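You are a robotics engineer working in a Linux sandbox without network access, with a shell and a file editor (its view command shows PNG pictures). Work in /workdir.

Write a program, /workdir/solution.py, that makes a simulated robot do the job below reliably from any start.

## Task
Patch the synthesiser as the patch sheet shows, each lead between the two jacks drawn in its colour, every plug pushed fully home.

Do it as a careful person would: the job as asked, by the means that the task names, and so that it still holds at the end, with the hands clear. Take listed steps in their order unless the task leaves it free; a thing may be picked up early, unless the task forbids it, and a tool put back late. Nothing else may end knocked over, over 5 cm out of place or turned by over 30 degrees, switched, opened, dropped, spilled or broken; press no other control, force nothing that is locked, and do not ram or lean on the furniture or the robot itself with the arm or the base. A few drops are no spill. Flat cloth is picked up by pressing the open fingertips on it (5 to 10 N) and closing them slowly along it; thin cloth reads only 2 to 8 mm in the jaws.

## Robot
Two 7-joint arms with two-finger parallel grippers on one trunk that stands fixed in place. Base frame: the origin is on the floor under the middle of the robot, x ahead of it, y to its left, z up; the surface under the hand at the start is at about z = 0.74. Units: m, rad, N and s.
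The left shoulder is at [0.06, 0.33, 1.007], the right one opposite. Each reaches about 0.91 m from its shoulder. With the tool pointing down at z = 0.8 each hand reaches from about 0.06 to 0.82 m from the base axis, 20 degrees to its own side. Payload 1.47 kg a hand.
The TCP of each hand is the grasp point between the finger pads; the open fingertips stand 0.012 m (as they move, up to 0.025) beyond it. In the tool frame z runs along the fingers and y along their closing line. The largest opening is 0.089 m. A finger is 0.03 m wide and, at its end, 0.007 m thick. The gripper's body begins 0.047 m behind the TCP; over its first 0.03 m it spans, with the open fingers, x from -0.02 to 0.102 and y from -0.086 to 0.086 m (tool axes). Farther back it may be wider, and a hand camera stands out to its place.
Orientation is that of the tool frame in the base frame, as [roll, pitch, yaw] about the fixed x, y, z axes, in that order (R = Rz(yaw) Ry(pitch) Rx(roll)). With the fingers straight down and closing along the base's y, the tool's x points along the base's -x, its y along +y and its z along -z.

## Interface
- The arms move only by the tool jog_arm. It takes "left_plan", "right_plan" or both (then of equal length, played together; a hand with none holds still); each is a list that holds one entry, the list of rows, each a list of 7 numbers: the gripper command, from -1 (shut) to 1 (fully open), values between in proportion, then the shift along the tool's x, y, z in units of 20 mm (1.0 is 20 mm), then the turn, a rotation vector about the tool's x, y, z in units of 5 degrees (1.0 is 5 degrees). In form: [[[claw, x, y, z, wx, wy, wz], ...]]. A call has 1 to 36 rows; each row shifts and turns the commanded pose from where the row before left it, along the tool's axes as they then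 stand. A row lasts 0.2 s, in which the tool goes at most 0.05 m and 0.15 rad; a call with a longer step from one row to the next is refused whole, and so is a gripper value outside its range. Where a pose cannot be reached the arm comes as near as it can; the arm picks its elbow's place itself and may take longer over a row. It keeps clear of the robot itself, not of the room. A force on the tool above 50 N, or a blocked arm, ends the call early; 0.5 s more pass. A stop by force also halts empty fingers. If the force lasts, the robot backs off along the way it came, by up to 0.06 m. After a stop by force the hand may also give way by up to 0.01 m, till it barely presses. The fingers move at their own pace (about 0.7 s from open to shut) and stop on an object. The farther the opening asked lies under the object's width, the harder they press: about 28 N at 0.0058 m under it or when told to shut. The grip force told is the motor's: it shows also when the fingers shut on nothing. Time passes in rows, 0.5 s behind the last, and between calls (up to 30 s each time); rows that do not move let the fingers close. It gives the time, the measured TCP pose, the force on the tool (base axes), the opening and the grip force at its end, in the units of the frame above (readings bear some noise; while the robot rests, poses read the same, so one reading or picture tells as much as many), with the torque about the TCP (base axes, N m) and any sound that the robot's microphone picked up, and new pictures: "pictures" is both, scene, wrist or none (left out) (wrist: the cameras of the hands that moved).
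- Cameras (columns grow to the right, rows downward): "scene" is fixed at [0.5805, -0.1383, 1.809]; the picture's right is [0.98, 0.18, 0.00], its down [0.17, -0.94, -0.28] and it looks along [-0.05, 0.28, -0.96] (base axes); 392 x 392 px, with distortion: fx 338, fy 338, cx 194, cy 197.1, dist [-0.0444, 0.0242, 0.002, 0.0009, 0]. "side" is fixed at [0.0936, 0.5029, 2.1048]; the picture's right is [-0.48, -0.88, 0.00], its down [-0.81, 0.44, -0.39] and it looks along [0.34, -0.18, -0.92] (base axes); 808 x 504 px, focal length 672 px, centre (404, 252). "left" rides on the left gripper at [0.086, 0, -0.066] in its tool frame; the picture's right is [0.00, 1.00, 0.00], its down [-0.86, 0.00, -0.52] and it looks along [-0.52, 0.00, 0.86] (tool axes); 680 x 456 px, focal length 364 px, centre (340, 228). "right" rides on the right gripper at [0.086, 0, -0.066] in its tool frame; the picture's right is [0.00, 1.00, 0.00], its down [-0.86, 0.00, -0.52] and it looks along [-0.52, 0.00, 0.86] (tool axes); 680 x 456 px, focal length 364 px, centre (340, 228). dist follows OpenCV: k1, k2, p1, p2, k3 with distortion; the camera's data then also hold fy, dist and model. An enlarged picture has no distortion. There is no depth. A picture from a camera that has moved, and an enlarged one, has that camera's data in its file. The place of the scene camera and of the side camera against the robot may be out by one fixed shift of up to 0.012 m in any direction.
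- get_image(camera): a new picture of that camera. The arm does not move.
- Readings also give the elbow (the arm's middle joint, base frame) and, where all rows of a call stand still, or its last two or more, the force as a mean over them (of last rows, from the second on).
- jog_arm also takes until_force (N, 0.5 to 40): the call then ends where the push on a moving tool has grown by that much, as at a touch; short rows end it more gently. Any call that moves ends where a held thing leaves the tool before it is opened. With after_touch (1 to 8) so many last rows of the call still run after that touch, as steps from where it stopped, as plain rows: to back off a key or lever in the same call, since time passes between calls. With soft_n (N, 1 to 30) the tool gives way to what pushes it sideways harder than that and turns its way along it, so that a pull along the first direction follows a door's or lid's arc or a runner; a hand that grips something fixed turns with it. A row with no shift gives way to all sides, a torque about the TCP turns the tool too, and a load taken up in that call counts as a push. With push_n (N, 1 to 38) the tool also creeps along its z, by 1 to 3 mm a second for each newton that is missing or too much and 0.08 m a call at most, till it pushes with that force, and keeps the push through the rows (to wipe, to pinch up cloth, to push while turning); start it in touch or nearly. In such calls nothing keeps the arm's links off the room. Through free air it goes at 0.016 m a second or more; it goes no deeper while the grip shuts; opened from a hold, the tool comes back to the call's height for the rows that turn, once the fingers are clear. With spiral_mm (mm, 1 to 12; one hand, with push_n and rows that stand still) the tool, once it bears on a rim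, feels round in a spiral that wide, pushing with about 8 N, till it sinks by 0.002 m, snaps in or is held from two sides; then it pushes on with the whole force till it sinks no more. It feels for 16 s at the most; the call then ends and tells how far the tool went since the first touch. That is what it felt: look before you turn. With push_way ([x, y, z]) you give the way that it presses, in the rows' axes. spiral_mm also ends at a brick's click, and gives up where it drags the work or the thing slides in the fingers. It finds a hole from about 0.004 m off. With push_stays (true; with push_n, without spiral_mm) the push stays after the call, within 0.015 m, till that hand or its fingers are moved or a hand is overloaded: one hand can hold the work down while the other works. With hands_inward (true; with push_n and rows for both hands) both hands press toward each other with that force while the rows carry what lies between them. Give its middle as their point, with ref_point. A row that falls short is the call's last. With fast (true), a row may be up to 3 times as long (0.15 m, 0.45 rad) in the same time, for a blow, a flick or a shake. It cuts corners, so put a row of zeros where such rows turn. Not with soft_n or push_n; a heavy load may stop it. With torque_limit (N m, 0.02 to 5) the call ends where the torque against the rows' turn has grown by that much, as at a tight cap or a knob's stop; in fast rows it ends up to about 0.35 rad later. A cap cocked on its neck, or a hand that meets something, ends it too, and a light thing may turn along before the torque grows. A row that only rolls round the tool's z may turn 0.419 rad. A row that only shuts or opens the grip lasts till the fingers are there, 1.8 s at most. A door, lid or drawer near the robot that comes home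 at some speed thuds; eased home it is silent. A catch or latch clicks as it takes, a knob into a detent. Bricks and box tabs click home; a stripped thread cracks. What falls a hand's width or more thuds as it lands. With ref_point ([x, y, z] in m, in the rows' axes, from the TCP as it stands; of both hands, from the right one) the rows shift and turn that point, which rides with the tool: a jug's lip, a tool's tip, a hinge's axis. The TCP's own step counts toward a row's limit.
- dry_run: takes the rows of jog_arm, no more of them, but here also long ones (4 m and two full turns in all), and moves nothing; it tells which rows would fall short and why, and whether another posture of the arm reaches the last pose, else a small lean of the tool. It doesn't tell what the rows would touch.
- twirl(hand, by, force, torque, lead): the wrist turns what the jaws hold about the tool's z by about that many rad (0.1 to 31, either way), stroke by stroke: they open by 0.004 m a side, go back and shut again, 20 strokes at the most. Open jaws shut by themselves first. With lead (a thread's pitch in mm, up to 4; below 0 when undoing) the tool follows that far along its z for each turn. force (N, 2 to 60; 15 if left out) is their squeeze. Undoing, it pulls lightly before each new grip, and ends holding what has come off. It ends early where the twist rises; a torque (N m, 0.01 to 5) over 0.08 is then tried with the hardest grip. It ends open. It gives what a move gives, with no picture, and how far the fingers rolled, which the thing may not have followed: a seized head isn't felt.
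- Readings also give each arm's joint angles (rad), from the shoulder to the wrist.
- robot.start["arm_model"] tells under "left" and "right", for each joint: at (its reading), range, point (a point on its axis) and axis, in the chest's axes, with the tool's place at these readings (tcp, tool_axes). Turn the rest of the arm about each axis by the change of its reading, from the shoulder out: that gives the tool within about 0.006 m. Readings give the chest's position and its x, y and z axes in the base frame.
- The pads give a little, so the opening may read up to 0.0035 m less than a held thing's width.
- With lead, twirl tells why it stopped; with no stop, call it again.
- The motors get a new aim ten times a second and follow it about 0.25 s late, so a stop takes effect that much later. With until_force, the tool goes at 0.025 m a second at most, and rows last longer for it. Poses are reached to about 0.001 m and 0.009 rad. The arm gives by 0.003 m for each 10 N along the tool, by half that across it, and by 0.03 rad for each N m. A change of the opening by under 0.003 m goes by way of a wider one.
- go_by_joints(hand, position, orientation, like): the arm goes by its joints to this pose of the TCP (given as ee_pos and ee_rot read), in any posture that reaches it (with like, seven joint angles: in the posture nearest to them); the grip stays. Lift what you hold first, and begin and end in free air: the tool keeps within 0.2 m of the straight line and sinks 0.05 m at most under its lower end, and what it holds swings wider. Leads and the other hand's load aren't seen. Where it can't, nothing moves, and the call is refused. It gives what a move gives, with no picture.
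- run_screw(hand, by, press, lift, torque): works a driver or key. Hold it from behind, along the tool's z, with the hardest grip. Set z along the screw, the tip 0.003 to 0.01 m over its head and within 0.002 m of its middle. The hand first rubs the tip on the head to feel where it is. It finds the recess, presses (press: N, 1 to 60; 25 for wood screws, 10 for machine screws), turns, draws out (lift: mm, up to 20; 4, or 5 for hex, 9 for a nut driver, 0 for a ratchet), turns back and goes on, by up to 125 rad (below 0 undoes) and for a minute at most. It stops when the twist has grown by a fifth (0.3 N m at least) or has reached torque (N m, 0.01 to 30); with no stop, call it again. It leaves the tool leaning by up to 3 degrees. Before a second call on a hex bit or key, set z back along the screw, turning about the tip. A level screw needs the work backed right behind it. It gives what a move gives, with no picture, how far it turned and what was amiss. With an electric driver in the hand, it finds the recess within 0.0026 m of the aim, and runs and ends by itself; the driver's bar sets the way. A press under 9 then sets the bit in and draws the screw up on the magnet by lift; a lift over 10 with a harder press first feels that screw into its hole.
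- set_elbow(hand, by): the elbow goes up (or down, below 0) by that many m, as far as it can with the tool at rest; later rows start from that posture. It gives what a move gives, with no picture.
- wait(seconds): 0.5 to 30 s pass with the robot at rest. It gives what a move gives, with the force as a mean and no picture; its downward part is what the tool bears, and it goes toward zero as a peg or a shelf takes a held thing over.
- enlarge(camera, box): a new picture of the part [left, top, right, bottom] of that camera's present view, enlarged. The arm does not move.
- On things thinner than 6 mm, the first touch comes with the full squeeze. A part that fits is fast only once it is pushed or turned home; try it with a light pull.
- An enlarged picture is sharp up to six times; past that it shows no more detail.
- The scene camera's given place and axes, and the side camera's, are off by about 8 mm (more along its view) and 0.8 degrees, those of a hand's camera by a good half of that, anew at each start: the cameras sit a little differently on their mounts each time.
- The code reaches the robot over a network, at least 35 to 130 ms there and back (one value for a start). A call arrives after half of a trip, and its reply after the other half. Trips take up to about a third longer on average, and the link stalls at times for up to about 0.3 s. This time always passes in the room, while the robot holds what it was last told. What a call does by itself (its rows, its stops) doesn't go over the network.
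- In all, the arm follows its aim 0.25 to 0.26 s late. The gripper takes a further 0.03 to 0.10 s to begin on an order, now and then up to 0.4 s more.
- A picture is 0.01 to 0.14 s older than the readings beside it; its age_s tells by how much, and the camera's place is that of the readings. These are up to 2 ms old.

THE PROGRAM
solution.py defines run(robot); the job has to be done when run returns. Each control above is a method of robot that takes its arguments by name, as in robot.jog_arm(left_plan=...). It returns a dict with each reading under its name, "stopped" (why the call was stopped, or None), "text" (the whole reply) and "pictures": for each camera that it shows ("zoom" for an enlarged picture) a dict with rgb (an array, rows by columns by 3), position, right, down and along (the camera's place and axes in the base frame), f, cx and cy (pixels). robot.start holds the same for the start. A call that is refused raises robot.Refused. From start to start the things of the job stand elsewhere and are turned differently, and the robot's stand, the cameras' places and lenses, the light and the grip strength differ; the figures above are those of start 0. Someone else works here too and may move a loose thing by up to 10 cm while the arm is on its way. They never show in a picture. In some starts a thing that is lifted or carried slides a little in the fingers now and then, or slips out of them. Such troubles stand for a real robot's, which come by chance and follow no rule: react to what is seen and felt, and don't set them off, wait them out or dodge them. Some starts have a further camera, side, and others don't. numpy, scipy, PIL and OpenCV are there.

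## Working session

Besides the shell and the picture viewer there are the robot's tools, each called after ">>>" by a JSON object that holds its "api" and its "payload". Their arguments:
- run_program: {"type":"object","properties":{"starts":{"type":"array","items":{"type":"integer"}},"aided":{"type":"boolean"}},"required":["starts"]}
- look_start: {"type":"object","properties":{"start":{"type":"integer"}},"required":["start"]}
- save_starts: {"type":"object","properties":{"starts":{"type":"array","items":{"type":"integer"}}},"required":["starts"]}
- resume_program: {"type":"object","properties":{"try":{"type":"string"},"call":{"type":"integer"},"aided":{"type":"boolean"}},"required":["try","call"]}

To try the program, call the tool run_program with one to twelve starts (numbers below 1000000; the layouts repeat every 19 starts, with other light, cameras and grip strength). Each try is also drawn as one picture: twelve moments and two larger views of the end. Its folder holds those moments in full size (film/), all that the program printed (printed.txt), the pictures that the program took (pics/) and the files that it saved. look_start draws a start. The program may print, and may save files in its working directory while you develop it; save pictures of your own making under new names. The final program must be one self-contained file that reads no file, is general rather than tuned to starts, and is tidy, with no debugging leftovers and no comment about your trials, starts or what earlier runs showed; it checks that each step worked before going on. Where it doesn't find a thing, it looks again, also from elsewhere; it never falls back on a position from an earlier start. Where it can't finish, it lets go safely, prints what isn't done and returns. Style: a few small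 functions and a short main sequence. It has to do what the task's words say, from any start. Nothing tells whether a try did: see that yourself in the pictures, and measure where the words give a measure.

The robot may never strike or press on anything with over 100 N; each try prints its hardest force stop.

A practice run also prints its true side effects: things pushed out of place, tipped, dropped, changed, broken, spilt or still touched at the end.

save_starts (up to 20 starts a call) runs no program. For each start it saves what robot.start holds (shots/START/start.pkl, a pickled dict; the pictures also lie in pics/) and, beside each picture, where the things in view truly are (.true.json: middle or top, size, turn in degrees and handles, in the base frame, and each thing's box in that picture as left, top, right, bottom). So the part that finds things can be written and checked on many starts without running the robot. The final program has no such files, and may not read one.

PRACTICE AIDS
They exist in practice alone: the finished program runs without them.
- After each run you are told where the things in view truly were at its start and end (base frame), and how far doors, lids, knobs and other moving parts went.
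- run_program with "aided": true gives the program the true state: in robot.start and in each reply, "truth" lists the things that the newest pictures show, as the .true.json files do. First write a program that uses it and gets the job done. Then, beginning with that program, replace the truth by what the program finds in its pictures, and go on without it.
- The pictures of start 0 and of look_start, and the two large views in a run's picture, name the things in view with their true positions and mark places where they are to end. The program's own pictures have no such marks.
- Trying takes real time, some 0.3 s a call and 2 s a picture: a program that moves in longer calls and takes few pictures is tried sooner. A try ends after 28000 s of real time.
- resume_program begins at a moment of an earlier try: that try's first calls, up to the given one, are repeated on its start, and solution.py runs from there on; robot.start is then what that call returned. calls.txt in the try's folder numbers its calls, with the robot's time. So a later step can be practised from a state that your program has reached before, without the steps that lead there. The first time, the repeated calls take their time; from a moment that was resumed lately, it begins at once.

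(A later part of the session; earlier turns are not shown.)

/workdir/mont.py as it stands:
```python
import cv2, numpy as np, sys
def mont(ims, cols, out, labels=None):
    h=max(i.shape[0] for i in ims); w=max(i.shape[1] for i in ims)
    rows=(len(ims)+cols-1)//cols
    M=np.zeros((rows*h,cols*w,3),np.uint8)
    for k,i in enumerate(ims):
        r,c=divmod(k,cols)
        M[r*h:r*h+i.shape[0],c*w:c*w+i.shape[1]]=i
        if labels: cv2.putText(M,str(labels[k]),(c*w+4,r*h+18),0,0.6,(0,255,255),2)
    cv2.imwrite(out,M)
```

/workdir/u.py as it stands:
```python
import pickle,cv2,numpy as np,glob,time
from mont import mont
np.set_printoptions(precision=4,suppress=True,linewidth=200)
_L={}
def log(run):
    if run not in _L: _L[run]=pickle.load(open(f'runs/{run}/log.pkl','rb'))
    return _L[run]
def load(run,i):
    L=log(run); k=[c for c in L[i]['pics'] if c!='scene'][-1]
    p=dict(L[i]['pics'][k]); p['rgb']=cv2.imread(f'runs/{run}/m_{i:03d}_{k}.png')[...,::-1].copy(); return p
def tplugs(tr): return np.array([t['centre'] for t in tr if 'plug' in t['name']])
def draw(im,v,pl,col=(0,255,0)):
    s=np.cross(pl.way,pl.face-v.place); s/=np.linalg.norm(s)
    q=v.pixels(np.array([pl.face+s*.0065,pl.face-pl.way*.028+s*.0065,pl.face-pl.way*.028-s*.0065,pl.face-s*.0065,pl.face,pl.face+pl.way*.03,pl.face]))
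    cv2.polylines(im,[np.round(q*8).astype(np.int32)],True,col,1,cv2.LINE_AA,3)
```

```bash
cd /workdir && cat src/c_arm.py
```

```text
# Moving

def wrist_of(hand, pose):
    return pose.moved(z=-0.247).place - SHOULDER[hand]


def spare_reach(hand, pose):
    wrist = wrist_of(hand, pose)
    along = wrist @ pose.axes[:, 2]
    return 0.634 - np.hypot(along, np.sqrt(wrist @ wrist - along ** 2) - 0.076)


def within_reach(hand, pose):
    """The pose, leant about its grasp point as far as the arm needs to reach it."""
    for _ in range(30):
        if spare_reach(hand, pose) > 0:
            break
        pose = Pose(pose.place, turn(unit(np.cross(pose.axes[:, 2], wrist_of(hand, pose))) * 0.03) @ pose.axes)
    return pose


def posture(hand, pose):
    """Roughly the joint angles in this pose with the elbow up; the last joint's stops lie near plus and minus pi."""
    bearing, side = azimuth_of(wrist_of(hand, pose)), 1 if hand == "right" else -1
    forearm = frame(heading(bearing, 20), -UP)
    fingers, bend = pose.axes[:, 2] @ forearm, np.cross(pose.axes[:, 2], forearm[:, 2]) @ pose.axes
    return np.array([side * np.radians(bearing), 0.3, 0, 1.5, side * np.arctan2(fingers[1], fingers[0]),
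                     np.arccos(fingers[2]), side * np.arctan2(bend[0], bend[1])])


class Leg:
    """A straight move between two poses that rolls the way round which the wrist allows."""

    def __init__(self, hand, start, end, roll):
        self.start, self.shift = start, end.place - start.place
        self.swing = turn_between(start.axes[:, 2], end.axes[:, 2])
        self.twist = Rotation.from_matrix((turn(self.swing) @ start.axes).T @ end.axes).as_rotvec()[2]
        rolls = np.unwrap([roll] + [posture(hand, self.at(part))[6] for part in np.linspace(0, 1, 12)])
        excess = 2 * np.pi * np.round(rolls[-1] / (2 * np.pi))
        self.twist -= excess if hand == "right" else -excess
        self.end_roll = rolls[-1] - excess

    def at(self, part):
        return Pose(self.start.place + self.shift * part, turn(self.swing * part) @ self.start.axes @ turn(UP * self.twist * part))

    def row_count(self, step, spin):
        return int(max(np.linalg.norm(self.shift) / step, np.hypot(np.linalg.norm(self.swing), self.twist) / spin)) + 1


class Arms:
    """The robot's two hands, with their cameras."""

    def __init__(self, robot):
        self.robot, self.reading = robot, robot.start
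        self.snapped, self.tugged, self.pinched = False, False, 0
        self.opening = {hand: 0.03 for hand in SHOULDER}
        self.mounting = {hand: np.zeros(6) for hand in SHOULDER}
        self.cast = {hand: np.ones(3) for hand in SHOULDER}

    def pose(self, hand):
        return Pose(np.array(self.reading[hand + "_ee_pos"]), Rotation.from_euler("xyz", self.reading[hand + "_ee_rot"]).as_matrix())

    def width(self, hand):
        return self.reading[hand + "_grip_width"]

    def holds(self, hand):
        return self.opening[hand] == 0 and self.width(hand) > 0.002

    def look(self, hand):
        return View(self.robot.get_image(camera=hand)["pictures"][hand], self.mounting[hand], self.cast[hand])

    def rows(self, goals, step, spin, rest):
        """The rows that take each hand through its goals, in step with the other."""
        paths = {hand: [self.pose(hand)] for hand in goals}
        rolls = {hand: self.reading[hand + "_joint angles"][6] for hand in goals}
        for ends in zip(*goals.values()):
            legs = {hand: Leg(hand, paths[hand][-1], end, rolls[hand]) for hand, end in zip(goals, ends)}
            count = max(leg.row_count(step, spin) for leg in legs.values())
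            for hand, leg in legs.items():
                paths[hand] += [leg.at((k + 1) / count) for k in range(count)]
                rolls[hand] = leg.end_roll
        return {hand: [[min(self.opening[hand] / 0.0445 - 1, 1), *((b.place - a.place) @ a.axes / 0.02).tolist(),
                        *(Rotation.from_matrix(a.axes.T @ b.axes).as_rotvec(degrees=True) / 5).tolist()]
                       for a, b in zip(path, path[1:] + path[-1:] * rest)] for hand, path in paths.items()}

    def play(self, rows, **options):
        """Run the rows; return why they were stopped, or None."""
        for first in range(0, len(next(iter(rows.values()))), 36):
            try:
                self.reading = self.robot.jog_arm(**{hand + "_plan": [rows[hand][first:first + 36]] for hand in rows}, **options)
            except self.robot.Refused as refusal:
                raise Mishap("a move was refused") from refusal
            self.snapped |= "snap" in str(self.reading.get("heard"))
            self.tugged |= "pop" in str(self.reading.get("heard"))
            if self.reading["stopped"]:
                break
        return self.reading["stopped"]

    def move(self, step=0.045, spin=0.25, rest=1, **goals):
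        """Take the hands named to a pose, or through a list of poses."""
        goals = {hand: goal if isinstance(goal, list) else [goal] for hand, goal in goals.items()}
        for _ in range(2):
            stopped = self.play(self.rows(goals, step, spin, rest), fast=spin > 0.145)
            if stopped:
                self.tugged = True
                raise Mishap("a move was stopped")
            goals = {hand: goal[-1:] for hand, goal in goals.items()}
            if all(np.linalg.norm(self.pose(hand).place - goal.place) < 0.02 for hand, (goal,) in goals.items()):
                return
        raise Mishap("a hand fell short of its goal")

    def swing(self, hand, goal):
        """Cross free air by the joints, which also brings a strayed elbow back up, clear of the wall."""
        if np.linalg.norm(self.pose(hand).place - goal.place) < 0.005 and abs(self.reading[hand + "_joint angles"][2]) < 0.4:
            return
        try:
            self.reading = self.robot.go_by_joints(hand=hand, position=goal.place.tolist(), like=posture(hand, goal).tolist(),
                                                   orientation=Rotation.from_matrix(goal.axes).as_euler("xyz").tolist())
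        except self.robot.Refused:
            self.move(**{hand: goal})
        if self.reading["stopped"]:
            raise Mishap("a move was stopped")

    def feel(self, hand, goal, force, step):
        """Move gently till the push has grown by force; tell whether it did."""
        return bool(self.play(self.rows({hand: [goal]}, step, 0.1, 0), until_force=force))

    def give_way(self, hand):
        """Tip a hand about its knuckles the way a caught lead pulls it; if it pulls straight down, slacken it and spread the fingers."""
        pose, force = self.pose(hand), self.reading[hand + "_force"]
        lever = pose.axes[:, 2] * 0.07
        twist = flat(self.reading[hand + "_moment"] + np.cross(lever, force))
        if np.linalg.norm(twist) > 0.08:
            tip = turn(unit(twist) * 0.35)
            axes = tip @ pose.axes if (tip @ pose.axes)[2, 2] < -0.7 else pose.axes
            self.feel(hand, within_reach(hand, Pose(pose.place - lever + tip @ lever + UP * 0.01, axes)), 8, 0.01)
        elif force[2] < -4:
            self.feel(hand, pose.raised(-0.025), 12, 0.01)
            if not self.holds(hand):
                self.grip(hand, 0.06)

    def lift(self, hand, goal):
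        """Draw a hand gently up out of the leads, giving way to any that catches it."""
        if not self.feel(hand, within_reach(hand, goal), 5, 0.02):
            return
        for force in (5, 5, 5, 6, 7, 9):
            self.tugged |= force > 5
            self.give_way(hand)
            if not self.feel(hand, within_reach(hand, self.pose(hand).at_height(goal.place[2])), force, 0.02):
                self.move(**{hand: within_reach(hand, goal)}, spin=0.14, rest=0)
                return
        raise Mishap("a hand was caught in a lead")

    def grip(self, hand, opening):
        self.opening[hand] = opening
        self.play({hand: [[min(opening / 0.0445 - 1, 1), 0, 0, 0, 0, 0, 0]]})

    def pinch(self, hand, thickness):
        """Shut a hand and tell whether it holds something that thick; if not, open it again."""
        opening = self.opening[hand]
        self.grip(hand, 0)
        self.pinched = self.width(hand)
        if abs(self.pinched - thickness) > 0.002:
            self.grip(hand, opening)
        return self.holds(hand)

    def push(self, hand):
        """Feel for the hole under the held plug and push it in; tell whether it snapped home."""
        self.snapped = False
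        self.play({hand: [[-1, 0, 0, 0, 0, 0, 0]] * 3}, push_n=26, spiral_mm=7)
        return self.snapped
```

```bash
cd /workdir && cat src/a_geo.py src/b_vis.py
```

```text
"""Patch the synthesiser as its patch sheet shows.

The plugs lie flat and must go in upright, so each one changes hands: the right
hand holds it across its metal shaft while the left takes the barrel from behind.
A plug is given by its face (the middle of the barrel's front) and its way (the
direction of its tip). Angles given by name are in degrees.
"""
from collections import namedtuple
from functools import lru_cache

import cv2
import numpy as np
from scipy.optimize import least_squares, minimize
from scipy.spatial import cKDTree
from scipy.spatial.transform import Rotation

UP = np.array([0.0, 0.0, 1.0])
SHOULDER = {"left": np.array([0.06, 0.33, 1.007]), "right": np.array([0.06, -0.33, 1.007])}
CAMERA, FINGER = np.array([0.086, 0.0, -0.066]), 0.0245
TRAY, PANEL = 0.748, 0.791
SHAFT, SHAFT_WIDTH, BARREL, BARREL_WIDTH = 0.030, 0.0063, 0.028, 0.013
PINCHED = {"right": SHAFT_WIDTH, "left": BARREL_WIDTH}
GRID = np.array([[(row - 1) * 0.038, (2.5 - column) * 0.05, 0] for column in range(6) for row in range(3)])
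TONES = {"white": (1, 1, 0.95), "pink": (1, 0.59, 0.78), "red": (0.85, 0.17, 0.14), "orange": (0.95, 0.48, 0.1),
         "yellow": (0.97, 0.82, 0.13), "green": (0.21, 0.66, 0.3), "blue": (0.19, 0.42, 0.85), "purple": (0.53, 0.31, 0.75)}

Plug = namedtuple("Plug", "face way fit", defaults=[1.0])


class Mishap(Exception):
    """A step did not go as meant."""


# Geometry

class Pose(namedtuple("Pose", "place axes")):
    def moved(self, x=0.0, y=0.0, z=0.0):
        """The pose shifted along its own axes."""
        return Pose(self.place + self.axes @ (x, y, z), self.axes)

    def raised(self, height):
        return Pose(self.place + UP * height, self.axes)

    def at_height(self, height):
        return self.raised(height - self.place[2])


def unit(v):
    return v / np.maximum(np.linalg.norm(v, axis=-1, keepdims=True), 1e-9)


def flat(point):
    return np.array([point[0], point[1], 0.0])


def turn(vector):
    return Rotation.from_rotvec(vector).as_matrix()


def turn_between(a, b):
    """The rotation vector of the shortest turn from direction a to direction b."""
    axis = np.cross(a, b)
    return unit(axis) * np.arctan2(np.linalg.norm(axis), a @ b)


def heading(azimuth, dip=0.0):
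    a, d = np.radians([azimuth, dip])
    return np.array([np.cos(a) * np.cos(d), np.sin(a) * np.cos(d), -np.sin(d)])


def azimuth_of(v):
    return np.degrees(np.arctan2(v[1], v[0]))


def frame(z, x):
    """Axes with this z, and with x as near to the given one as can be."""
    z = unit(z)
    x = unit(x - z * (x @ z))
    return np.column_stack([x, np.cross(z, x), z])


def down(azimuth, tilt=0.0):
    """Fingers down, the camera on the side of azimuth; tilt swings the fingers to that side."""
    return frame(heading(azimuth, 90 - tilt), heading(azimuth, -tilt))


def across_plug(plug, fingers, along, depth):
    """The pose that pinches a plug crosswise, the camera on the side of its tip."""
    axes = frame(fingers - plug.way * (fingers @ plug.way), plug.way)
    return Pose(plug.face, axes).moved(x=along, z=-depth)


def behind_plug(plug, camera_side):
    """The pose that holds a barrel from behind, 10 mm of it showing."""
    return Pose(plug.face, frame(plug.way, camera_side)).moved(z=-FINGER - 0.01)


def looking_at(target, axes, distance, angle=22):
    """The pose whose camera sees target clear of the fingers."""
    sight = np.array([-np.sin(np.radians(angle)), 0, np.cos(np.radians(angle))])
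    return Pose(target - axes @ (CAMERA + distance * sight), axes)


# Seeing

class View:
    """A hand camera's picture, corrected for the camera's mounting and colour cast."""

    def __init__(self, picture, mounting=np.zeros(6), cast=np.ones(3)):
        self.picture = picture
        self.rgb = (picture["rgb"] / cast).astype(np.float32)
        self.mount(mounting)

    def mount(self, mounting):
        axes = np.column_stack([self.picture[name] for name in ("right", "down", "along")])
        self.place, self.axes = self.picture["position"] + axes @ mounting[:3], axes @ turn(mounting[3:])
        return self

    def pixels(self, points):
        local = (points - self.place) @ self.axes
        centre = self.picture["cx"], self.picture["cy"]
        return local[..., :2] / np.maximum(local[..., 2:], 1e-3) * self.picture["f"] + centre

    def sample(self, points):
        """The picture's colours at a two-dimensional array of points in space; black outside it."""
        return cv2.remap(self.rgb, self.pixels(points).astype(np.float32), None, cv2.INTER_LINEAR)


def patch(pose, half_x, half_y, pitch):
    """A raster of points in the x-y plane of a pose."""
    nx, ny = int(half_x / pitch), int(half_y / pitch)
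    i, j = np.mgrid[-nx:nx + 1, -ny:ny + 1]
    return pose.place + (i[..., None] * pose.axes[:, 0] + j[..., None] * pose.axes[:, 1]) * pitch


def ring_mean(image, inner, outer):
    """Each pixel's mean over the ring between two radii, in pixels."""
    radius = np.hypot(*np.mgrid[-int(outer) - 1:int(outer) + 2, -int(outer) - 1:int(outer) + 2])
    kernel = np.clip(radius - inner + 0.5, 0, 1) * np.clip(outer - radius + 0.5, 0, 1)
    return cv2.filter2D(image, -1, (kernel / kernel.sum()).astype(np.float32))


def nut_marks(rgb):
    """Bright rings round dark holes, in a raster of one pixel to the millimetre."""
    grey = np.log(rgb.mean(axis=2) + 15)
    hole, rim, panel = (ring_mean(grey, *radii) for radii in ((-1, 2.6), (4.4, 6), (7.8, 9)))
    return np.clip(np.minimum(rim - hole, 1.5 * (rim - panel) + 0.1), 0, 0.5)


def dot_marks(rgb):
    """Inked discs on paper, in a raster of one pixel to the millimetre."""
    ink = np.log(rgb.min(axis=2) + 15)
    lightest_within = cv2.dilate(ink, cv2.getStructuringElement(cv2.MORPH_ELLIPSE, (9, 9)))
    return np.clip(ring_mean(ink, 11, 13) - lightest_within, 0, 0.3) * (rgb.max(axis=2) > 0)


def grid_points(pose):
    return pose.place + GRID @ pose.axes.T


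def find_grid(view, guess, reach, swing, marks):
    """Slide, turn and scale the jack grid in its plane; return its mean mark, pose and points."""
    points = patch(guess, reach + 0.09, reach + 0.17, 0.001)
    marked = cv2.GaussianBlur(cv2.dilate(marks(view.sample(points)), np.ones((3, 3))), (0, 0), 1.5)
    size, best = 2 * int(reach / 0.001) + 1, (-1,)
    corner = (np.array(marked.shape) - size) // 2
    for angle in np.radians(np.arange(-swing, swing + 1, 1.0)):
        for scale in np.arange(0.92, 1.09, 0.02):
            steps = np.round(GRID @ turn(UP * angle).T * scale / 0.001).astype(int)[:, :2] + corner
            total = sum(marked[i:i + size, j:j + size] for i, j in steps) / len(GRID)
            if total.max() > best[0]:
                found = points[tuple((steps + np.unravel_index(total.argmax(), total.shape)).T)]
                best = total.max(), Pose(found.mean(axis=0), guess.axes @ turn(UP * angle)), found
    return best


def find_nut(view, near, reach):
    """The middle of the empty jack within reach of a point, or None."""
    points = patch(Pose(near, np.eye(3)), reach + 0.01, reach + 0.01, 0.00025)
    rgb = view.sample(points)
    grey = np.log(rgb.mean(axis=2) + 15)
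    hole, rim, panel = (ring_mean(grey, *radii) for radii in ((-1, 13.6), (16.8, 24.8), (29.6, 36)))
    mark = (np.minimum(rim - hole, 0.15 + rim - panel) + 2 * rim - hole - panel)[40:-40, 40:-40]
    i, j = np.unravel_index(mark.argmax(), mark.shape)
    if mark[i, j] > 0.4 and 0 < min(i, j) and max(i, j) < len(mark) - 1 and rgb[i + 10:i + 70, j + 10:j + 70].any(axis=2).all():
        return points[i + 40, j + 40]
    return None


def calibrate(views, panel):
    """Fit the panel's pose and both cameras' mountings to the jacks seen in (hand, view) pairs."""
    def unpack(x):
        return Pose(x[:3], turn(UP * x[3])), {"left": x[4:10], "right": x[10:]}

    def misfit(x):
        pose, mounting = unpack(x)
        errors = [view.mount(mounting[hand]).pixels(grid_points(pose)[list(nuts)]) - list(nuts.values())
                  for hand, view, nuts in seen if nuts]
        return np.concatenate([np.concatenate(errors).ravel(), x[4:] / np.tile([0.008] * 3 + [0.016] * 3, 2)])

    x = np.r_[panel.place, np.radians(azimuth_of(panel.axes[:, 0])), np.zeros(12)]
    for first in (True, False):
        panel, mounting = unpack(x)
        seen = []
        for hand, view in views:
            view.mount(mounting[hand])
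            guesses = find_grid(view, panel, 0.03, 3, nut_marks)[2] if first else grid_points(panel)
            nuts = [find_nut(view, guess, 0.004) for guess in guesses]
            seen.append((hand, view, {k: view.pixels(nut) for k, nut in enumerate(nuts) if nut is not None}))
        if sum(len(nuts) >= 8 for _, _, nuts in seen) < len(views) - 1:
            raise Mishap("too few jacks were seen to calibrate the cameras")
        x = least_squares(misfit, x, loss="soft_l1", f_scale=0.5, x_scale=0.01).x
    return unpack(x)


def print_marks(view, panel, margin=0):
    """The panel's white lettering, lines and nuts, in a raster of one pixel to the millimetre."""
    points = patch(panel.moved(x=0.03), 0.0955 + margin / 1000, 0.1505 + margin / 1000, 0.001)
    grey = np.log(view.sample(points).min(axis=2) + 25)
    marks = np.clip(cv2.morphologyEx(grey, cv2.MORPH_TOPHAT, np.ones((5, 5))), 0, 0.5)
    return cv2.GaussianBlur(marks, (0, 0), 0.7) - cv2.GaussianBlur(marks, (0, 0), 4)


def match_panel(view, panel, pattern):
    """Where the panel's printed pattern lies now, and how well it matches there, up to 1."""
    marks = print_marks(view, panel, 120)

    def cut_out(x, shape):
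        """The marks about a middle shifted by x[:2] millimetres and turned by x[2] degrees."""
        axes = turn(UP * np.radians(x[2]))[:2, :2]
        corner = (np.array(marks.shape) - 1) / 2 + x[:2] - axes @ (np.array(shape) - 1) / 2
        return cv2.warpAffine(marks, np.column_stack([axes[::-1, ::-1], corner[::-1]]), shape[::-1], flags=cv2.WARP_INVERSE_MAP | cv2.INTER_CUBIC)

    def unlikeness(x):
        part = cut_out(x, pattern.shape)
        return -np.sum(part * pattern) / np.sqrt(np.sum(part ** 2) * np.sum(pattern[part != 0] ** 2) + 1e-9)

    def best_shift(angle):
        totals = cv2.matchTemplate(cut_out(np.array([0, 0, angle]), marks.shape), pattern, cv2.TM_CCORR)
        shift = np.subtract(np.unravel_index(totals.argmax(), totals.shape), 120)
        return totals.max(), (*turn(UP * np.radians(angle))[:2, :2] @ shift, angle)

    near, far = (minimize(unlikeness, start, method="Nelder-Mead", options={"initial_simplex": start + np.eye(4, 3) / 2, "xatol": 0.05})
                 for start in ((0, 0, 0), max(map(best_shift, range(-20, 21)))[1]))
    fit = far if far.fun < 1.25 * near.fun else near
    middle = panel.moved(x=0.03 + fit.x[0] / 1000, y=fit.x[1] / 1000)
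    return Pose(middle.place, panel.axes @ turn(UP * np.radians(fit.x[2]))).moved(x=-0.03), -fit.fun


def colour_cast(view, panel):
    """The tint that a camera gives to the neutral panel."""
    mean = view.sample(patch(panel, 0.038, 0.125, 0.001)).mean(axis=(0, 1))
    return mean / mean.mean()


def read_sheet(view, panel):
    """The two jacks (as indices of GRID) of each colour on the sheet behind the panel, or None."""
    guess = Pose(panel.place + (0.185, 0, 0.04), frame(heading(180, -15), UP))
    _, sheet, dots = find_grid(view, guess, 0.11, 6, dot_marks)
    jacks = {}
    for k, dot in enumerate(dots):
        around = view.sample(patch(Pose(dot, sheet.axes), 0.015, 0.015, 0.001))
        paper = np.percentile(around, 85, axis=(0, 1))
        ink = np.median(around[10:-10, 10:-10], axis=(0, 1)) / np.maximum(paper, 1)
        colour = max(TONES, key=lambda name: unit(ink) @ unit(np.array(TONES[name])))
        if colour != "white" or ink.max() > 0.8:
            jacks.setdefault(colour, []).append(k)
    return jacks if jacks and all(len(pair) == 2 for pair in jacks.values()) else None


@lru_cache(maxsize=None)
def colour_table(colour):
    """How surely each colour, in steps of four, is that of such a lead: shaded, glossy or overexposed."""
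    light, gloss = np.mgrid[15:320:3, 0:1:11j].reshape(2, -1, 1)
    gloss = gloss * light ** 2 / 900
    shades = np.hstack([np.minimum(light * TONES[colour] + gloss, 234), 0.25 * gloss])
    cells = np.moveaxis(np.mgrid[2:236:4, 2:236:4, 2:236:4], 0, -1)
    distance = cKDTree(shades).query(np.insert(cells, 3, 0, axis=-1), distance_upper_bound=30)[0]
    light = cells.max(axis=-1)
    lit = (light - 25) / 55 if colour == "white" else (np.ptp(cells, axis=-1) - 10) / (18 + 0.02 * light)
    return np.clip(2 - distance / (5 + 0.04 * light), 0, 1) * np.clip(lit, 0, 1)


def colour_match(rgb, colour):
    return colour_table(colour)[tuple(np.moveaxis(np.minimum(rgb, 234).astype(int) // 4, -1, 0))]


def plug_scores(view, colour, faces, ways, gap, bare, strictness=0.5):
    """How well each supposed plug fits the picture in colour and outline, up to 1."""
    sight = unit(faces - view.place)
    side = unit(np.cross(ways, sight))
    basis = np.stack([ways, side, np.cross(ways, side), np.cross(sight, side)], axis=1) / 1000
    gap = max(gap, 800 * np.linalg.norm(faces[0] - view.place) / view.picture["f"])
    across, ahead = np.eye(4)[[1, 3]]

    def colours(rows):
        """Rows give millimetres along the plug, across it, round it towards the camera, and ahead in the picture."""
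        return view.sample(faces[:, None] + np.array(rows) @ basis)

    def step(rows, offset):
        return np.linalg.norm(colours(rows + offset) - colours(rows - offset), axis=2)

    def edge(rows, normal, tangent):
        strength = np.maximum(step(rows, normal * gap) - step(rows, tangent * gap), 0)
        return (strength / (strength + 4 + 16 * min(TONES[colour]) ** 2)).mean(axis=1)

    def flanks(alongs, radii):
        return [edge([(along, sign * radius, 0, 0) for along, radius in np.broadcast(alongs, radii)], across, ahead) for sign in (1, -1)]

    def rim(along, offsets):
        return edge([(along, offset, np.sqrt(6.5 ** 2 - offset ** 2), 0) for offset in offsets], ahead, across)

    match = colour_match(colours([(-along, offset, 5, 0) for along in (4, 14, 24) for offset in (-3, 3)] + [(-36, 0, 3, 0)]), colour).mean(axis=1)
    barrel = [*flanks(np.linspace(-2, -26, 5), 6.5), rim(0, (-4, -1.5, 1.5, 4))]
    tail = np.mean([*flanks((-34, -37, -39), (3.8, 3.3, 3)), *flanks((-45, -48), 2.1), rim(-28, (-5.5, 5.5))], axis=0)
    plain = 1 - edge([(-along, offset, 5, 0) for along in np.linspace(5, 23, 5) for offset in (-3, 3)], ahead, across)
    score = 0.14 * sum(barrel) + 0.2 * np.min(barrel, axis=0) + 0.38 * tail
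    if bare:
        shaft = np.mean(flanks(np.linspace(8, 26, 4), 3.2), axis=0) + edge([(26.8, 0, 0, 3.2)], ahead, across) / 2
        score = 0.7 * score + 0.2 * (shaft - np.mean(flanks((35, 39, 43), 2.4), axis=0))
    return match ** strictness * plain * score


def sits_home(view, jack, colour):
    """Whether a plug of this colour stands on a jack, the foot of its barrel right on the nut."""
    facing = azimuth_of(view.place - jack)
    foot = [[jack + heading(facing + side) * BARREL_WIDTH / 2 + UP * height for side in (-35, 0, 35)] for height in (0.002, 0.004, 0.006)]
    faces = jack + np.mgrid[-1:2, -1:2, -1:4].reshape(3, -1).T / 1000
    return (colour_match(view.sample(np.array(foot)), colour).mean() > 0.52
            and plug_scores(view, colour, faces, np.tile(-UP, (len(faces), 1)), 0.6, False).max() > 0.38)


def stands_out(view, colour, faces, ways):
    """A quick sieve: how far each supposed barrel has the colour and differs from both its sides."""
    middles = faces - ways * BARREL / 2
    side = unit(np.cross(ways, middles - view.place)) * 0.0105
    ahead, behind, left, right = (view.sample((middles + step).reshape(500, -1, 3)).reshape(-1, 3)
                                  for step in (ways * 0.008, ways * -0.008, side, -side))
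    contrast = np.minimum(*(np.abs(beside - ahead).sum(axis=1) for beside in (left, right))) - np.abs(behind - ahead).sum(axis=1)
    return colour_match(ahead, colour) * np.tanh(2 * contrast / (ahead.sum(axis=1) + 10))


def find_plug(views, colour, guess, spread, apart_from=None, bare=True):
    """The plug of a colour that fits the views best.

    It is sought with its face near guess.place and its way near guess's x axis;
    spread bounds the shifts along x, y and z and the turns towards y and z.
    """
    def plugs(x):
        yaw, pitch = np.radians(x[:, 3:]).T
        local = np.column_stack([np.cos(yaw) * np.cos(pitch), np.sin(yaw) * np.cos(pitch), np.sin(pitch)])
        return guess.place + x[:, :3] @ guess.axes.T, local @ guess.axes.T

    def ranked(x, rate, count):
        faces, ways = plugs(x)
        score = np.mean([rate(view, faces, ways) for view in views], axis=0)
        if apart_from is not None:
            offset = faces - apart_from.face + (apart_from.way - ways) * BARREL / 2
            score[np.linalg.norm(np.cross(offset, apart_from.way), axis=1) + np.abs(offset @ apart_from.way) / 4 < 0.011] = -1
        return x[np.argsort(-score)[:count]], score.max()

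    random, spread = np.random.default_rng(0), np.array(spread, float)
    count, strictness = (300000, 1) if spread[1] > 0.06 else (30000, 0.5)
    x = random.uniform(-spread, spread, (count, 5))
    x, _ = ranked(x, lambda view, faces, ways: stands_out(view, colour, faces, ways), 4000)
    scatter = np.minimum(spread / 2, (0.004, 0.002, 0.004, 8, 8))
    for gap in np.geomspace(2.5, 0.3, 14):
        best, score = ranked(x, lambda view, faces, ways: plug_scores(view, colour, faces, ways, gap, bare, strictness), 100)
        young = np.repeat(best, 10, axis=0)
        young += random.normal(0, 0.4, (len(young), 1)) * (random.permutation(young) - young) * (gap < 1.5)
        x = np.vstack([best, np.clip(young + random.normal(size=young.shape) * scatter, -spread, spread)])
        scatter *= 0.78
    return Plug(*(part[0] for part in plugs(best)), score)
```

```bash
cd /workdir && cat src/z_dbg.py mk.sh sm.py lg.py sh.py; ls; ls tries | tail -8
```

```text
# ---- practice only ----
import pickle as _pk, sys as _sys, time as _tm, traceback as _tb
_LOG=[]
def _who():
    f=_sys._getframe(2); out=[]
    while f:
        n=f.f_code.co_name
        if n in ('_main','run'): break
        if not n.startswith(('<','_')) and n not in('play',): out.append(n)
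        f=f.f_back
    return '.'.join(out[::-1][-3:])
def _save(): _pk.dump(_LOG,open('log.pkl','wb'))
class _Proxy:
    def __init__(s,r): s._r=r; s.start=r.start; s.Refused=r.Refused
    def __getattr__(s,name):
        def _call(**k):
            who=_who(); t=_tm.time()
            try: o=getattr(s._r,name)(**k)
            except Exception as e:
                _LOG.append(dict(name='ERR',who=who,text=name+' '+repr(e),pics={})); raise
            rec={a:b for a,b in o.items() if a!='pictures'}
            rec.update(name=name,who=who,real=_tm.time()-t,opts={a:(len(b[0]) if a.endswith('plan') else b) for a,b in k.items()},pics={})
            for c,p in (o.get('pictures') or {}).items():
                p['index']=len(_LOG); rec['pics'][c]={a:b for a,b in p.items() if a!='rgb'}
                cv2.imwrite(f'm_{len(_LOG):03d}_{c}.png',p['rgb'][...,::-1])
            _LOG.append(rec)
            if len(_LOG)%10==0: _save()
            return o
        return _call
def _plain(x):
    if isinstance(x,View): return ('view',x.picture.get('index'))
    if isinstance(x,(tuple,list)): return [_plain(a) for a in x]
    if isinstance(x,dict): return {a:_plain(b) for a,b in x.items()}
    if isinstance(x,np.ndarray) and x.size>99: return None
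    return x.__name__ if callable(x) else x
def _spy(name):
    fn=globals()[name]
    def _w(*a,**k):
        who=_who(); t=_tm.process_time(); o=fn(*a,**k)
        if 'calibrate' not in who: _LOG.append(dict(name=name,who=who,args=_plain(a),kw=_plain(k),out=_plain(o),cpu=_tm.process_time()-t,pics={}))
        return o
    globals()[name]=_w
for _n in ('find_plug','find_nut','calibrate','read_sheet','colour_cast','match_panel','sits_home'): _spy(_n)
_P=[]
_init=Patcher.__init__
def _pinit(s,r): _init(s,r); _P.append(s)
Patcher.__init__=_pinit
_over=Patcher.insert
def _ins(s,jack,*a,**k):
    _LOG.append(dict(name='note',who='insert',out=_plain((s.jack(jack),tuple(s.grasp),(s.camera_side(jack),))),pics={})); return _over(s,jack,*a,**k)
Patcher.insert=_ins
_feel=Arms.feel
def _fl(s,hand,goal,force,step):
    o=_feel(s,hand,goal,force,step)
    if o and step==0.02 and force!=10: s.robot.get_image(camera=hand)
    return o
Arms.feel=_fl
_minit=Mishap.__init__
_MAXM=2
def _mi(s,*a):
    _LOG.append(dict(name='MISHAP',who=_who(),out=a,pics={})); _minit(s,*a)
    if sum(x['name']=='MISHAP' for x in _LOG)>_MAXM: raise _Enough()
Mishap.__init__=_mi
class _Enough(BaseException): pass
_lead=Patcher.patch_lead
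_LIMIT=99
def _pl(s,*a,**k):
    if len(s.seated)>=2*_LIMIT: raise _Enough()
    _LOG.append(dict(name='note',who='lead',out=a,pics={})); return _lead(s,*a,**k)
Patcher.patch_lead=_pl
_ONLY=None
_order=lead_order
def lead_order(sh): return _ONLY.split(',') if _ONLY else _order(sh)
_main=run
def run(robot):
    r=_Proxy(robot)
    try: _main(r)
    except _Enough: pass
    except Exception as e:
        _LOG.append(dict(name='ERR',who='',text=_tb.format_exc(),pics={})); print('ERR',repr(e)[:200])
    for c in ('left','right'): r.get_image(camera=c)
    r.enlarge(camera='scene',box=[110,110,290,290])
    _save(); print('leads',len(_P[0].seated)/2,'mishaps',sum(x['name']=='MISHAP' for x in _LOG))
#!/bin/bash
# mk.sh [LIMIT|final]
cd /workdir; cat src/a_geo.py src/b_vis.py src/c_arm.py src/d_job.py > P.py
if [ "$1" = final ]; then cp P.py solution.py; else (cat P.py; sed "s/^_LIMIT=99/_LIMIT=${1:-99}/; s/^_ONLY=None/_ONLY='$2'/" src/z_dbg.py) > solution.py; fi
python3 -c "import solution" && wc -l solution.py
# sm.py NNN : summary of all starts of a run
import sys,glob,re
from u import *
for d in sorted(glob.glob(f'runs/{sys.argv[1]}_*'),key=lambda x:int(re.findall(r'\d+',x)[-1])):
    run=d[5:]
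    try: L=log(run)
    except Exception as e: print(run,'no log'); continue
    cal=[r for r in L if r['name']=='calibrate']; S=cal[-1]['out'][0][0] if cal else np.zeros(3)
    mv=[(i,r) for i,r in enumerate(L) if 'left_elbow' in r]
    e=max((r['left_elbow'][1]-S[1],i) for i,r in mv)
    print(f"== {run} S=({S[0]:.2f},{S[1]:.2f}) n={len(L)} t={mv[-1][1]['time_s']:.0f} real={sum(r['real'] for _,r in mv)/60:.0f}min elbow {e[0]:.3f}@{e[1]}", open(d+'/printed.txt').read().strip().replace('\n',' / ')[-150:])
    out=[]; lead=''
    for i,r in enumerate(L):
        if r['name']=='note' and r['who']=='lead': lead=r['out'][0]
        w=r['who'].replace('patch_lead.','').replace('advance.','')
        if r['name']=='MISHAP': out.append(f"{i} {lead} {w}: {r['out'][0][:90]}")
        if r['name']=='ERR' and 'Mishap' not in r['text']: out.append(f"{i} {lead} {w} ERR {r['text'].strip().splitlines()[-1][:150]}")
        if r['name']=='find_nut' and 'insert' in w and (r['out'] is None or np.linalg.norm(r['out']-r['args'][1])>.003): out.append(f"{i} {lead} nut "+('None' if r['out'] is None else str(((r['out']-r['args'][1])*1000).round(1))))
        if r['name']=='match_panel':
            dd=np.linalg.norm(r['out'][0][0]-r['args'][1][0])*1000
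            if dd>4 or r['out'][1]<.33: out.append(f"{i} {lead} panel {dd:.1f}mm like {r['out'][1]:.2f}")
        if 'lift.feel' in r['who'] and r.get('stopped'):
            h='left' if 'left_plan' in r['opts'] else 'right'
            out.append(f"{i} {lead} SNAG {h[0]} z{r[h+'_ee_pos'][2]:.3f} F{r[h+'_force']} M{r[h+'_moment']}")
        if 'opts' in r:
            for l in r['text'].split('\n'):
                if 'first touch' in l:
                    v=np.array(eval(l[l.index('['):]))*1000
                    if 'snap' not in r['text'] or v[2]<-31 or np.hypot(v[0],v[1])>3: out.append(f"{i} {lead} went {v.round(1)} {'snap' if 'snap' in r['text'] else 'NOSNAP'}")
                elif 'leant' in l or 'left the' in l or (l.startswith('heard') and 'snap' not in l) or 'short' in l: out.append(f"{i} {lead} {w}: {l[:110]}")
    print('\n'.join('   '+o for o in out[:int(sys.argv[2]) if len(sys.argv)>2 else 14]))
# lg.py RUN [from [to]] : compact log
import sys,glob
from u import *
from scipy.spatial.transform import Rotation as Rot
def f(v,n=3): return '('+','.join('%.*f'%(n,x) for x in v)+')'
def line(L,i,run=None):
    r=L[i]; n=r['name']; s=f"{i} {r['who']}"
    if n=='find_plug':
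        face,way,fit=r['out']; s+=f" PLUG {r['args'][1]} fit {fit:.2f} {f(face)} way {f(way,2)}"
        tr=L[r['args'][0][-1][1]].get('truth')
        if tr:
            T=tplugs(tr)
            if len(T):
                e=T-(face-.005*way); e=e[np.linalg.norm(e,axis=1).argmin()]*1000
                if np.linalg.norm(e)<28: s+=' truth-est '+f(e,1)
        return s
    if n=='find_nut': return s+' NUT '+('None' if r['out'] is None else f((r['out']-r['args'][1])*1000,1))
    if n=='calibrate': return s+' CAL '+f(r['out'][0][0],4)
    if n in('read_sheet','note','MISHAP'): return s+' '+n+' '+str(r['out']).replace('array','').replace(' ','')[:200]
    if n=='ERR': return s+' ERR '+r['text'].strip().split('\n')[-1][:300]
    if n=='match_panel': return s+' PANEL '+f((r['out'][0][0]-r['args'][1][0])*1000,1)+' %.2f'%r['out'][1]
    if n in('colour_cast','STATE','sits_home'): return None
    if n in('get_image','enlarge'): return None
    s+=f" t={r['time_s']:.0f} r{r['real']:.0f}"
    hs=[h for h in('left','right') if h+'_plan' in r['opts'] or r['opts'].get('hand')==h]
    for h in hs:
        s+=f" {h[0].upper()}{f(r[h+'_ee_pos'])} w{r[h+'_grip_width']*1000:.1f}"
        F=r[h+'_force']
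        if np.linalg.norm(F)>2.5: s+=' F'+f(F,0)
        if '-q' in sys.argv: s+=' q'+f(r[h+'_joint angles'][2:],1)
    ex=[l for l in r['text'].split('\n') if l and not l.startswith(('left','right','chest','time','truth','head','stops so far','hardest press'))]
    if ex: s+=' '+' | '.join('TOUCH' if 'as much as was asked' in l else l for l in ex)[:200]
    return s
if __name__=='__main__':
    a=[x for x in sys.argv[1:] if x!='-q']
    run=glob.glob('runs/'+a[0])[0][5:]; L=log(run)
    lo=int(a[1]) if len(a)>1 else 0; lo=lo if lo>=0 else max(len(L)+lo,0); hi=int(a[2]) if len(a)>2 else len(L)
    for i in range(lo,min(hi,len(L))):
        s=line(L,i)
        if s: print(s.replace('patch_lead.','').replace('advance.',''))
# sh.py NNN cols s:i s:i ... 
import sys
from u import *
ims=[cv2.imread(glob.glob(f"runs/{sys.argv[1]}_start{a.split(':')[0]}/m_{int(a.split(':')[1]):03d}_*.png")[0]) for a in sys.argv[3:]]
c=int(sys.argv[2])
if c>2: ims=[cv2.resize(i,None,fx=2/c,fy=2/c,interpolation=cv2.INTER_AREA) for i in ims]
mont(ims,c,'v/a.png',sys.argv[3:])
P.py
all.py
cal5.pkl
col.py
colchk.py
cols.pkl
e1.py
e2.py
e3.py
e4.py
ed.py
el.py
hov.py
ins.py
insp.py
kin.py
lean.py
lg.py
lib0.py
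lib1.py
mk.sh
mkres.py
mksc.py
mkvar.py
mont.py
mvd.py
ov.py
pics
plot.py
redo.py
reg.pkl
reg.py
runs
sh.py
shots
show.py
sm.py
snag.py
sol_011.py
sol_017.py
solution.py
src
src_v1
src_v2
src_v3
src_v4
start0
t1.py
t10.py
t11.py
t12.py
t13.py
t2.py
t3.py
t4.py
t5.py
t6.py
t7.py
t8.py
t9.py
th.pkl
th.py
tones.py
tp.py
tp2.py
u.py
v
vis0.py
xls: cannot access 'tries': No such file or directory
```

```bash
cd /workdir && python3 lg.py 024_start9 258 300; echo; python3 lg.py 024_start13 440 475
```

```text
258 pass_to_right.move t=452 r6 L(0.551,0.095,1.121) w39.6
259 present.move t=455 r7 R(0.692,-0.139,1.154) w6.0
260 take.swing t=458 r8 L(0.605,-0.127,1.254) w39.6
261 take.move t=460 r5 L(0.619,-0.127,1.236) w39.6
263 take PLUG yellow fit 0.86 (0.670,-0.127,1.162) way (0.94,0.07,-0.34) truth-est (2.3,-0.2,-0.6)
264 take.move t=463 r6 L(0.639,-0.130,1.173) w39.6
265 take.pinch.grip t=464 r3 L(0.639,-0.130,1.173) w12.8
266 take.grip t=465 r2 R(0.691,-0.139,1.154) w34.8
267 take.move t=467 r2 R(0.690,-0.195,1.155) w34.8
268 catch.move t=470 r6 L(0.636,-0.124,1.236) w12.8 R(0.600,-0.213,0.936) w69.9
270 catch PLUG yellow fit 0.86 (0.595,-0.122,0.967) way (0.06,0.10,-0.99) truth-est (0.4,-8.7,-9.0)
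271 catch.move t=472 r4 R(0.594,-0.172,0.943) w69.9
273 catch PLUG yellow fit 0.79 (0.595,-0.110,0.983) way (0.05,0.22,-0.97)
274 catch.pinch_shaft.move t=475 r4 R(0.596,-0.114,0.957) w69.9
275 pinch_shaft.pinch.grip t=476 r2 R(0.596,-0.114,0.957) w14.2
276 pinch_shaft.pinch.grip t=478 r2 R(0.596,-0.114,0.957) w69.7
277 catch.pinch_shaft.move t=478 r2 R(0.597,-0.112,0.949) w70.2
278 pinch_shaft.pinch.grip t=480 r3 R(0.596,-0.112,0.948) w0.0
279 pinch_shaft.pinch.grip t=481 r2 R(0.596,-0.112,0.948) w70.0
280 catch.pinch_shaft MISHAP ("therighthandmissedaplug'sshaft",)
281 catch.move t=482 r4 L(0.637,-0.124,1.236) w12.8 R(0.597,-0.211,0.934) w70.0
283 catch PLUG yellow fit 0.83 (0.597,-0.107,0.980) way (0.08,0.21,-0.98)
284 catch.move t=485 r4 R(0.596,-0.159,0.959) w70.0
286 catch PLUG yellow fit 0.82 (0.597,-0.132,0.960) way (0.06,0.04,-1.00) truth-est (0.3,0.0,-1.7)
287 catch.pinch_shaft.move t=488 r4 R(0.599,-0.142,0.933) w70.0
288 pinch_shaft.pinch.grip t=490 r2 R(0.599,-0.141,0.934) w6.2
289 plug_first.move t=493 r10 L(0.545,0.218,1.021) w12.8 R(0.458,0.060,0.903) w6.2
290 insert note [([0.5442,0.218,0.7907]),[([0.0002,0.,0.033]),([0.0018,-0.,1.]),1.0],[np.float64(113.92200282197996)]]
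292 plug_first.insert.relocate PANEL (0.2,-0.1,0.0) 0.59
293 plug_first.insert.move t=497 r9 L(0.543,0.216,0.870) w12.8
295 plug_first.insert.relocate PANEL (0.5,0.0,0.0) 0.45
296 plug_first.insert.move t=500 r7 L(0.545,0.218,0.857) w12.8
297 plug_first.insert.push t=504 r18 L(0.545,0.218,0.822) w12.8 the left tool went since the first touch: [0.0, 0.0, -0.022] | heard: snap | stopped in row 3 (left hand): it sank and bears again, or is held from two sides; the commanded pose is now the measured on
298 insert.leave_plug.grip t=505 r4 L(0.545,0.218,0.822) w21.2
299 leave_plug.lift.feel t=516 r18 L(0.526,0.262,1.050) w21.2

440 look_from.withdraw.swing t=780 r5 L(0.494,0.325,1.080) w21.3
441 search.look_from.swing t=782 r2 R(0.578,-0.212,1.040) w34.8
442 search.look_from.move t=783 r1 R(0.579,-0.214,0.935) w34.8
444 fetch.search.lying_plug PLUG pink fit 0.70 (0.592,-0.117,0.795) way (-1.00,-0.02,0.09)
445 fetch.search.lying_plug PLUG pink fit 0.67 (0.593,-0.087,0.793) way (-1.00,-0.03,0.08)
446 fetch.move t=788 r4 R(0.569,-0.116,0.875) w22.9
448 fetch PLUG pink fit 0.53 (0.600,-0.101,0.771) way (-0.98,-0.00,0.20)
449 fetch.pick_up.feel t=794 r4 R(0.581,-0.101,0.807) w22.9
450 fetch.pick_up.feel t=796 r2 R(0.580,-0.102,0.787) w22.9
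451 fetch.pick_up.move t=796 r1 R(0.580,-0.102,0.789) w22.9
452 pick_up.pinch.grip t=798 r1 R(0.580,-0.102,0.789) w0.0
453 pick_up.pinch.grip t=798 r1 R(0.580,-0.102,0.789) w23.0
454 fetch.pick_up.move t=799 r1 R(0.580,-0.102,0.784) w23.0
455 fetch.pick_up.grip t=800 r1 R(0.580,-0.102,0.784) w48.9
456 fetch.pick_up MISHAP ('itsplugwasnotgripped',)
457 fetch.search.lying_plug PLUG pink fit 0.06 (0.327,0.359,0.745) way (-0.99,0.01,-0.16)
458 fetch.search.lying_plug PLUG pink fit 0.66 (0.593,-0.087,0.794) way (-1.00,-0.05,0.06)
459 look_from.withdraw.feel t=806 r3 R(0.579,-0.103,0.811) w48.9
460 withdraw.lift.feel t=815 r8 R(0.580,-0.101,1.028) w48.9
461 look_from.withdraw.swing t=817 r2 R(0.503,-0.287,1.020) w48.9
462 search.look_from.swing t=818 r1 R(0.579,-0.211,1.040) w48.9
463 search.look_from.move t=820 r1 R(0.577,-0.212,0.931) w48.9
465 fetch.search.lying_plug PLUG pink fit 0.80 (0.614,-0.066,0.756) way (-0.99,0.09,-0.13)
466 fetch.search.lying_plug PLUG pink fit 0.75 (0.617,-0.098,0.750) way (-1.00,0.04,-0.09)
467 fetch.move t=825 r4 R(0.598,-0.098,0.828) w22.8
469 fetch PLUG pink fit 0.73 (0.616,-0.099,0.751) way (-1.00,0.03,-0.05)
470 fetch.pick_up.feel t=829 r4 R(0.595,-0.098,0.781) w22.8
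471 fetch.pick_up.feel t=831 r2 R(0.595,-0.097,0.773) w22.8 TOUCH
472 fetch.pick_up.move t=832 r1 R(0.595,-0.098,0.774) w22.8
473 pick_up.pinch.grip t=833 r2 R(0.595,-0.098,0.774) w6.1
474 fetch.move t=836 r5 R(0.595,-0.097,1.105) w6.1
```

```bash
cd /workdir && python3 sh.py 024 2 13:443 13:447 13:464 13:468; python3 - <<'E'
from u import *
L=log('024_start13')
for i in (443,447,464,468):
    tr=L[i].get('truth')
    print(i,[ (t.get('name'),np.round(t.get('middle',t.get('top',[0])),3).tolist()) for t in tr] if tr else None)
E
```

```text
443 [('synthesiser cable', [0]), ('synthesiser cable plug', [0]), ('synthesiser cable plug', [0]), ('synthesiser cable', [0]), ('synthesiser cable plug', [0]), ('synthesiser cable plug', [0]), ('synthesiser cable', [0]), ('synthesiser cable plug', [0]), ('synthesiser cable plug', [0]), ('synthesiser cable', [0]), ('synthesiser cable plug', [0]), ('synthesiser cable plug', [0]), ('synthesiser cable', [0]), ('synthesiser cable plug', [0]), ('synthesiser cable plug', [0]), ('synthesiser cable', [0])]
447 [('synthesiser cable', [0]), ('synthesiser cable plug', [0]), ('synthesiser cable plug', [0]), ('synthesiser cable', [0]), ('synthesiser cable plug', [0]), ('synthesiser cable plug', [0]), ('synthesiser cable', [0]), ('synthesiser cable plug', [0]), ('synthesiser cable plug', [0]), ('synthesiser cable', [0]), ('synthesiser cable plug', [0]), ('synthesiser cable plug', [0]), ('synthesiser cable', [0]), ('synthesiser cable plug', [0]), ('synthesiser cable plug', [0]), ('synthesiser cable', [0])]
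464 [('synthesiser cable', [0]), ('synthesiser cable plug', [0]), ('synthesiser cable plug', [0]), ('synthesiser cable', [0]), ('synthesiser cable plug', [0]), ('synthesiser cable plug', [0]), ('synthesiser cable', [0]), ('synthesiser cable plug', [0]), ('synthesiser cable plug', [0]), ('synthesiser cable', [0]), ('synthesiser cable plug', [0]), ('synthesiser cable plug', [0]), ('synthesiser cable', [0]), ('synthesiser cable plug', [0]), ('synthesiser cable plug', [0]), ('synthesiser cable', [0])]
468 [('synthesiser cable', [0]), ('synthesiser cable plug', [0]), ('synthesiser cable plug', [0]), ('synthesiser cable', [0]), ('synthesiser cable plug', [0]), ('synthesiser cable plug', [0]), ('synthesiser cable', [0]), ('synthesiser cable plug', [0]), ('synthesiser cable plug', [0]), ('synthesiser cable', [0]), ('synthesiser cable plug', [0]), ('synthesiser cable plug', [0]), ('synthesiser cable', [0]), ('synthesiser cable plug', [0]), ('synthesiser cable plug', [0]), ('synthesiser cable', [0])]
```

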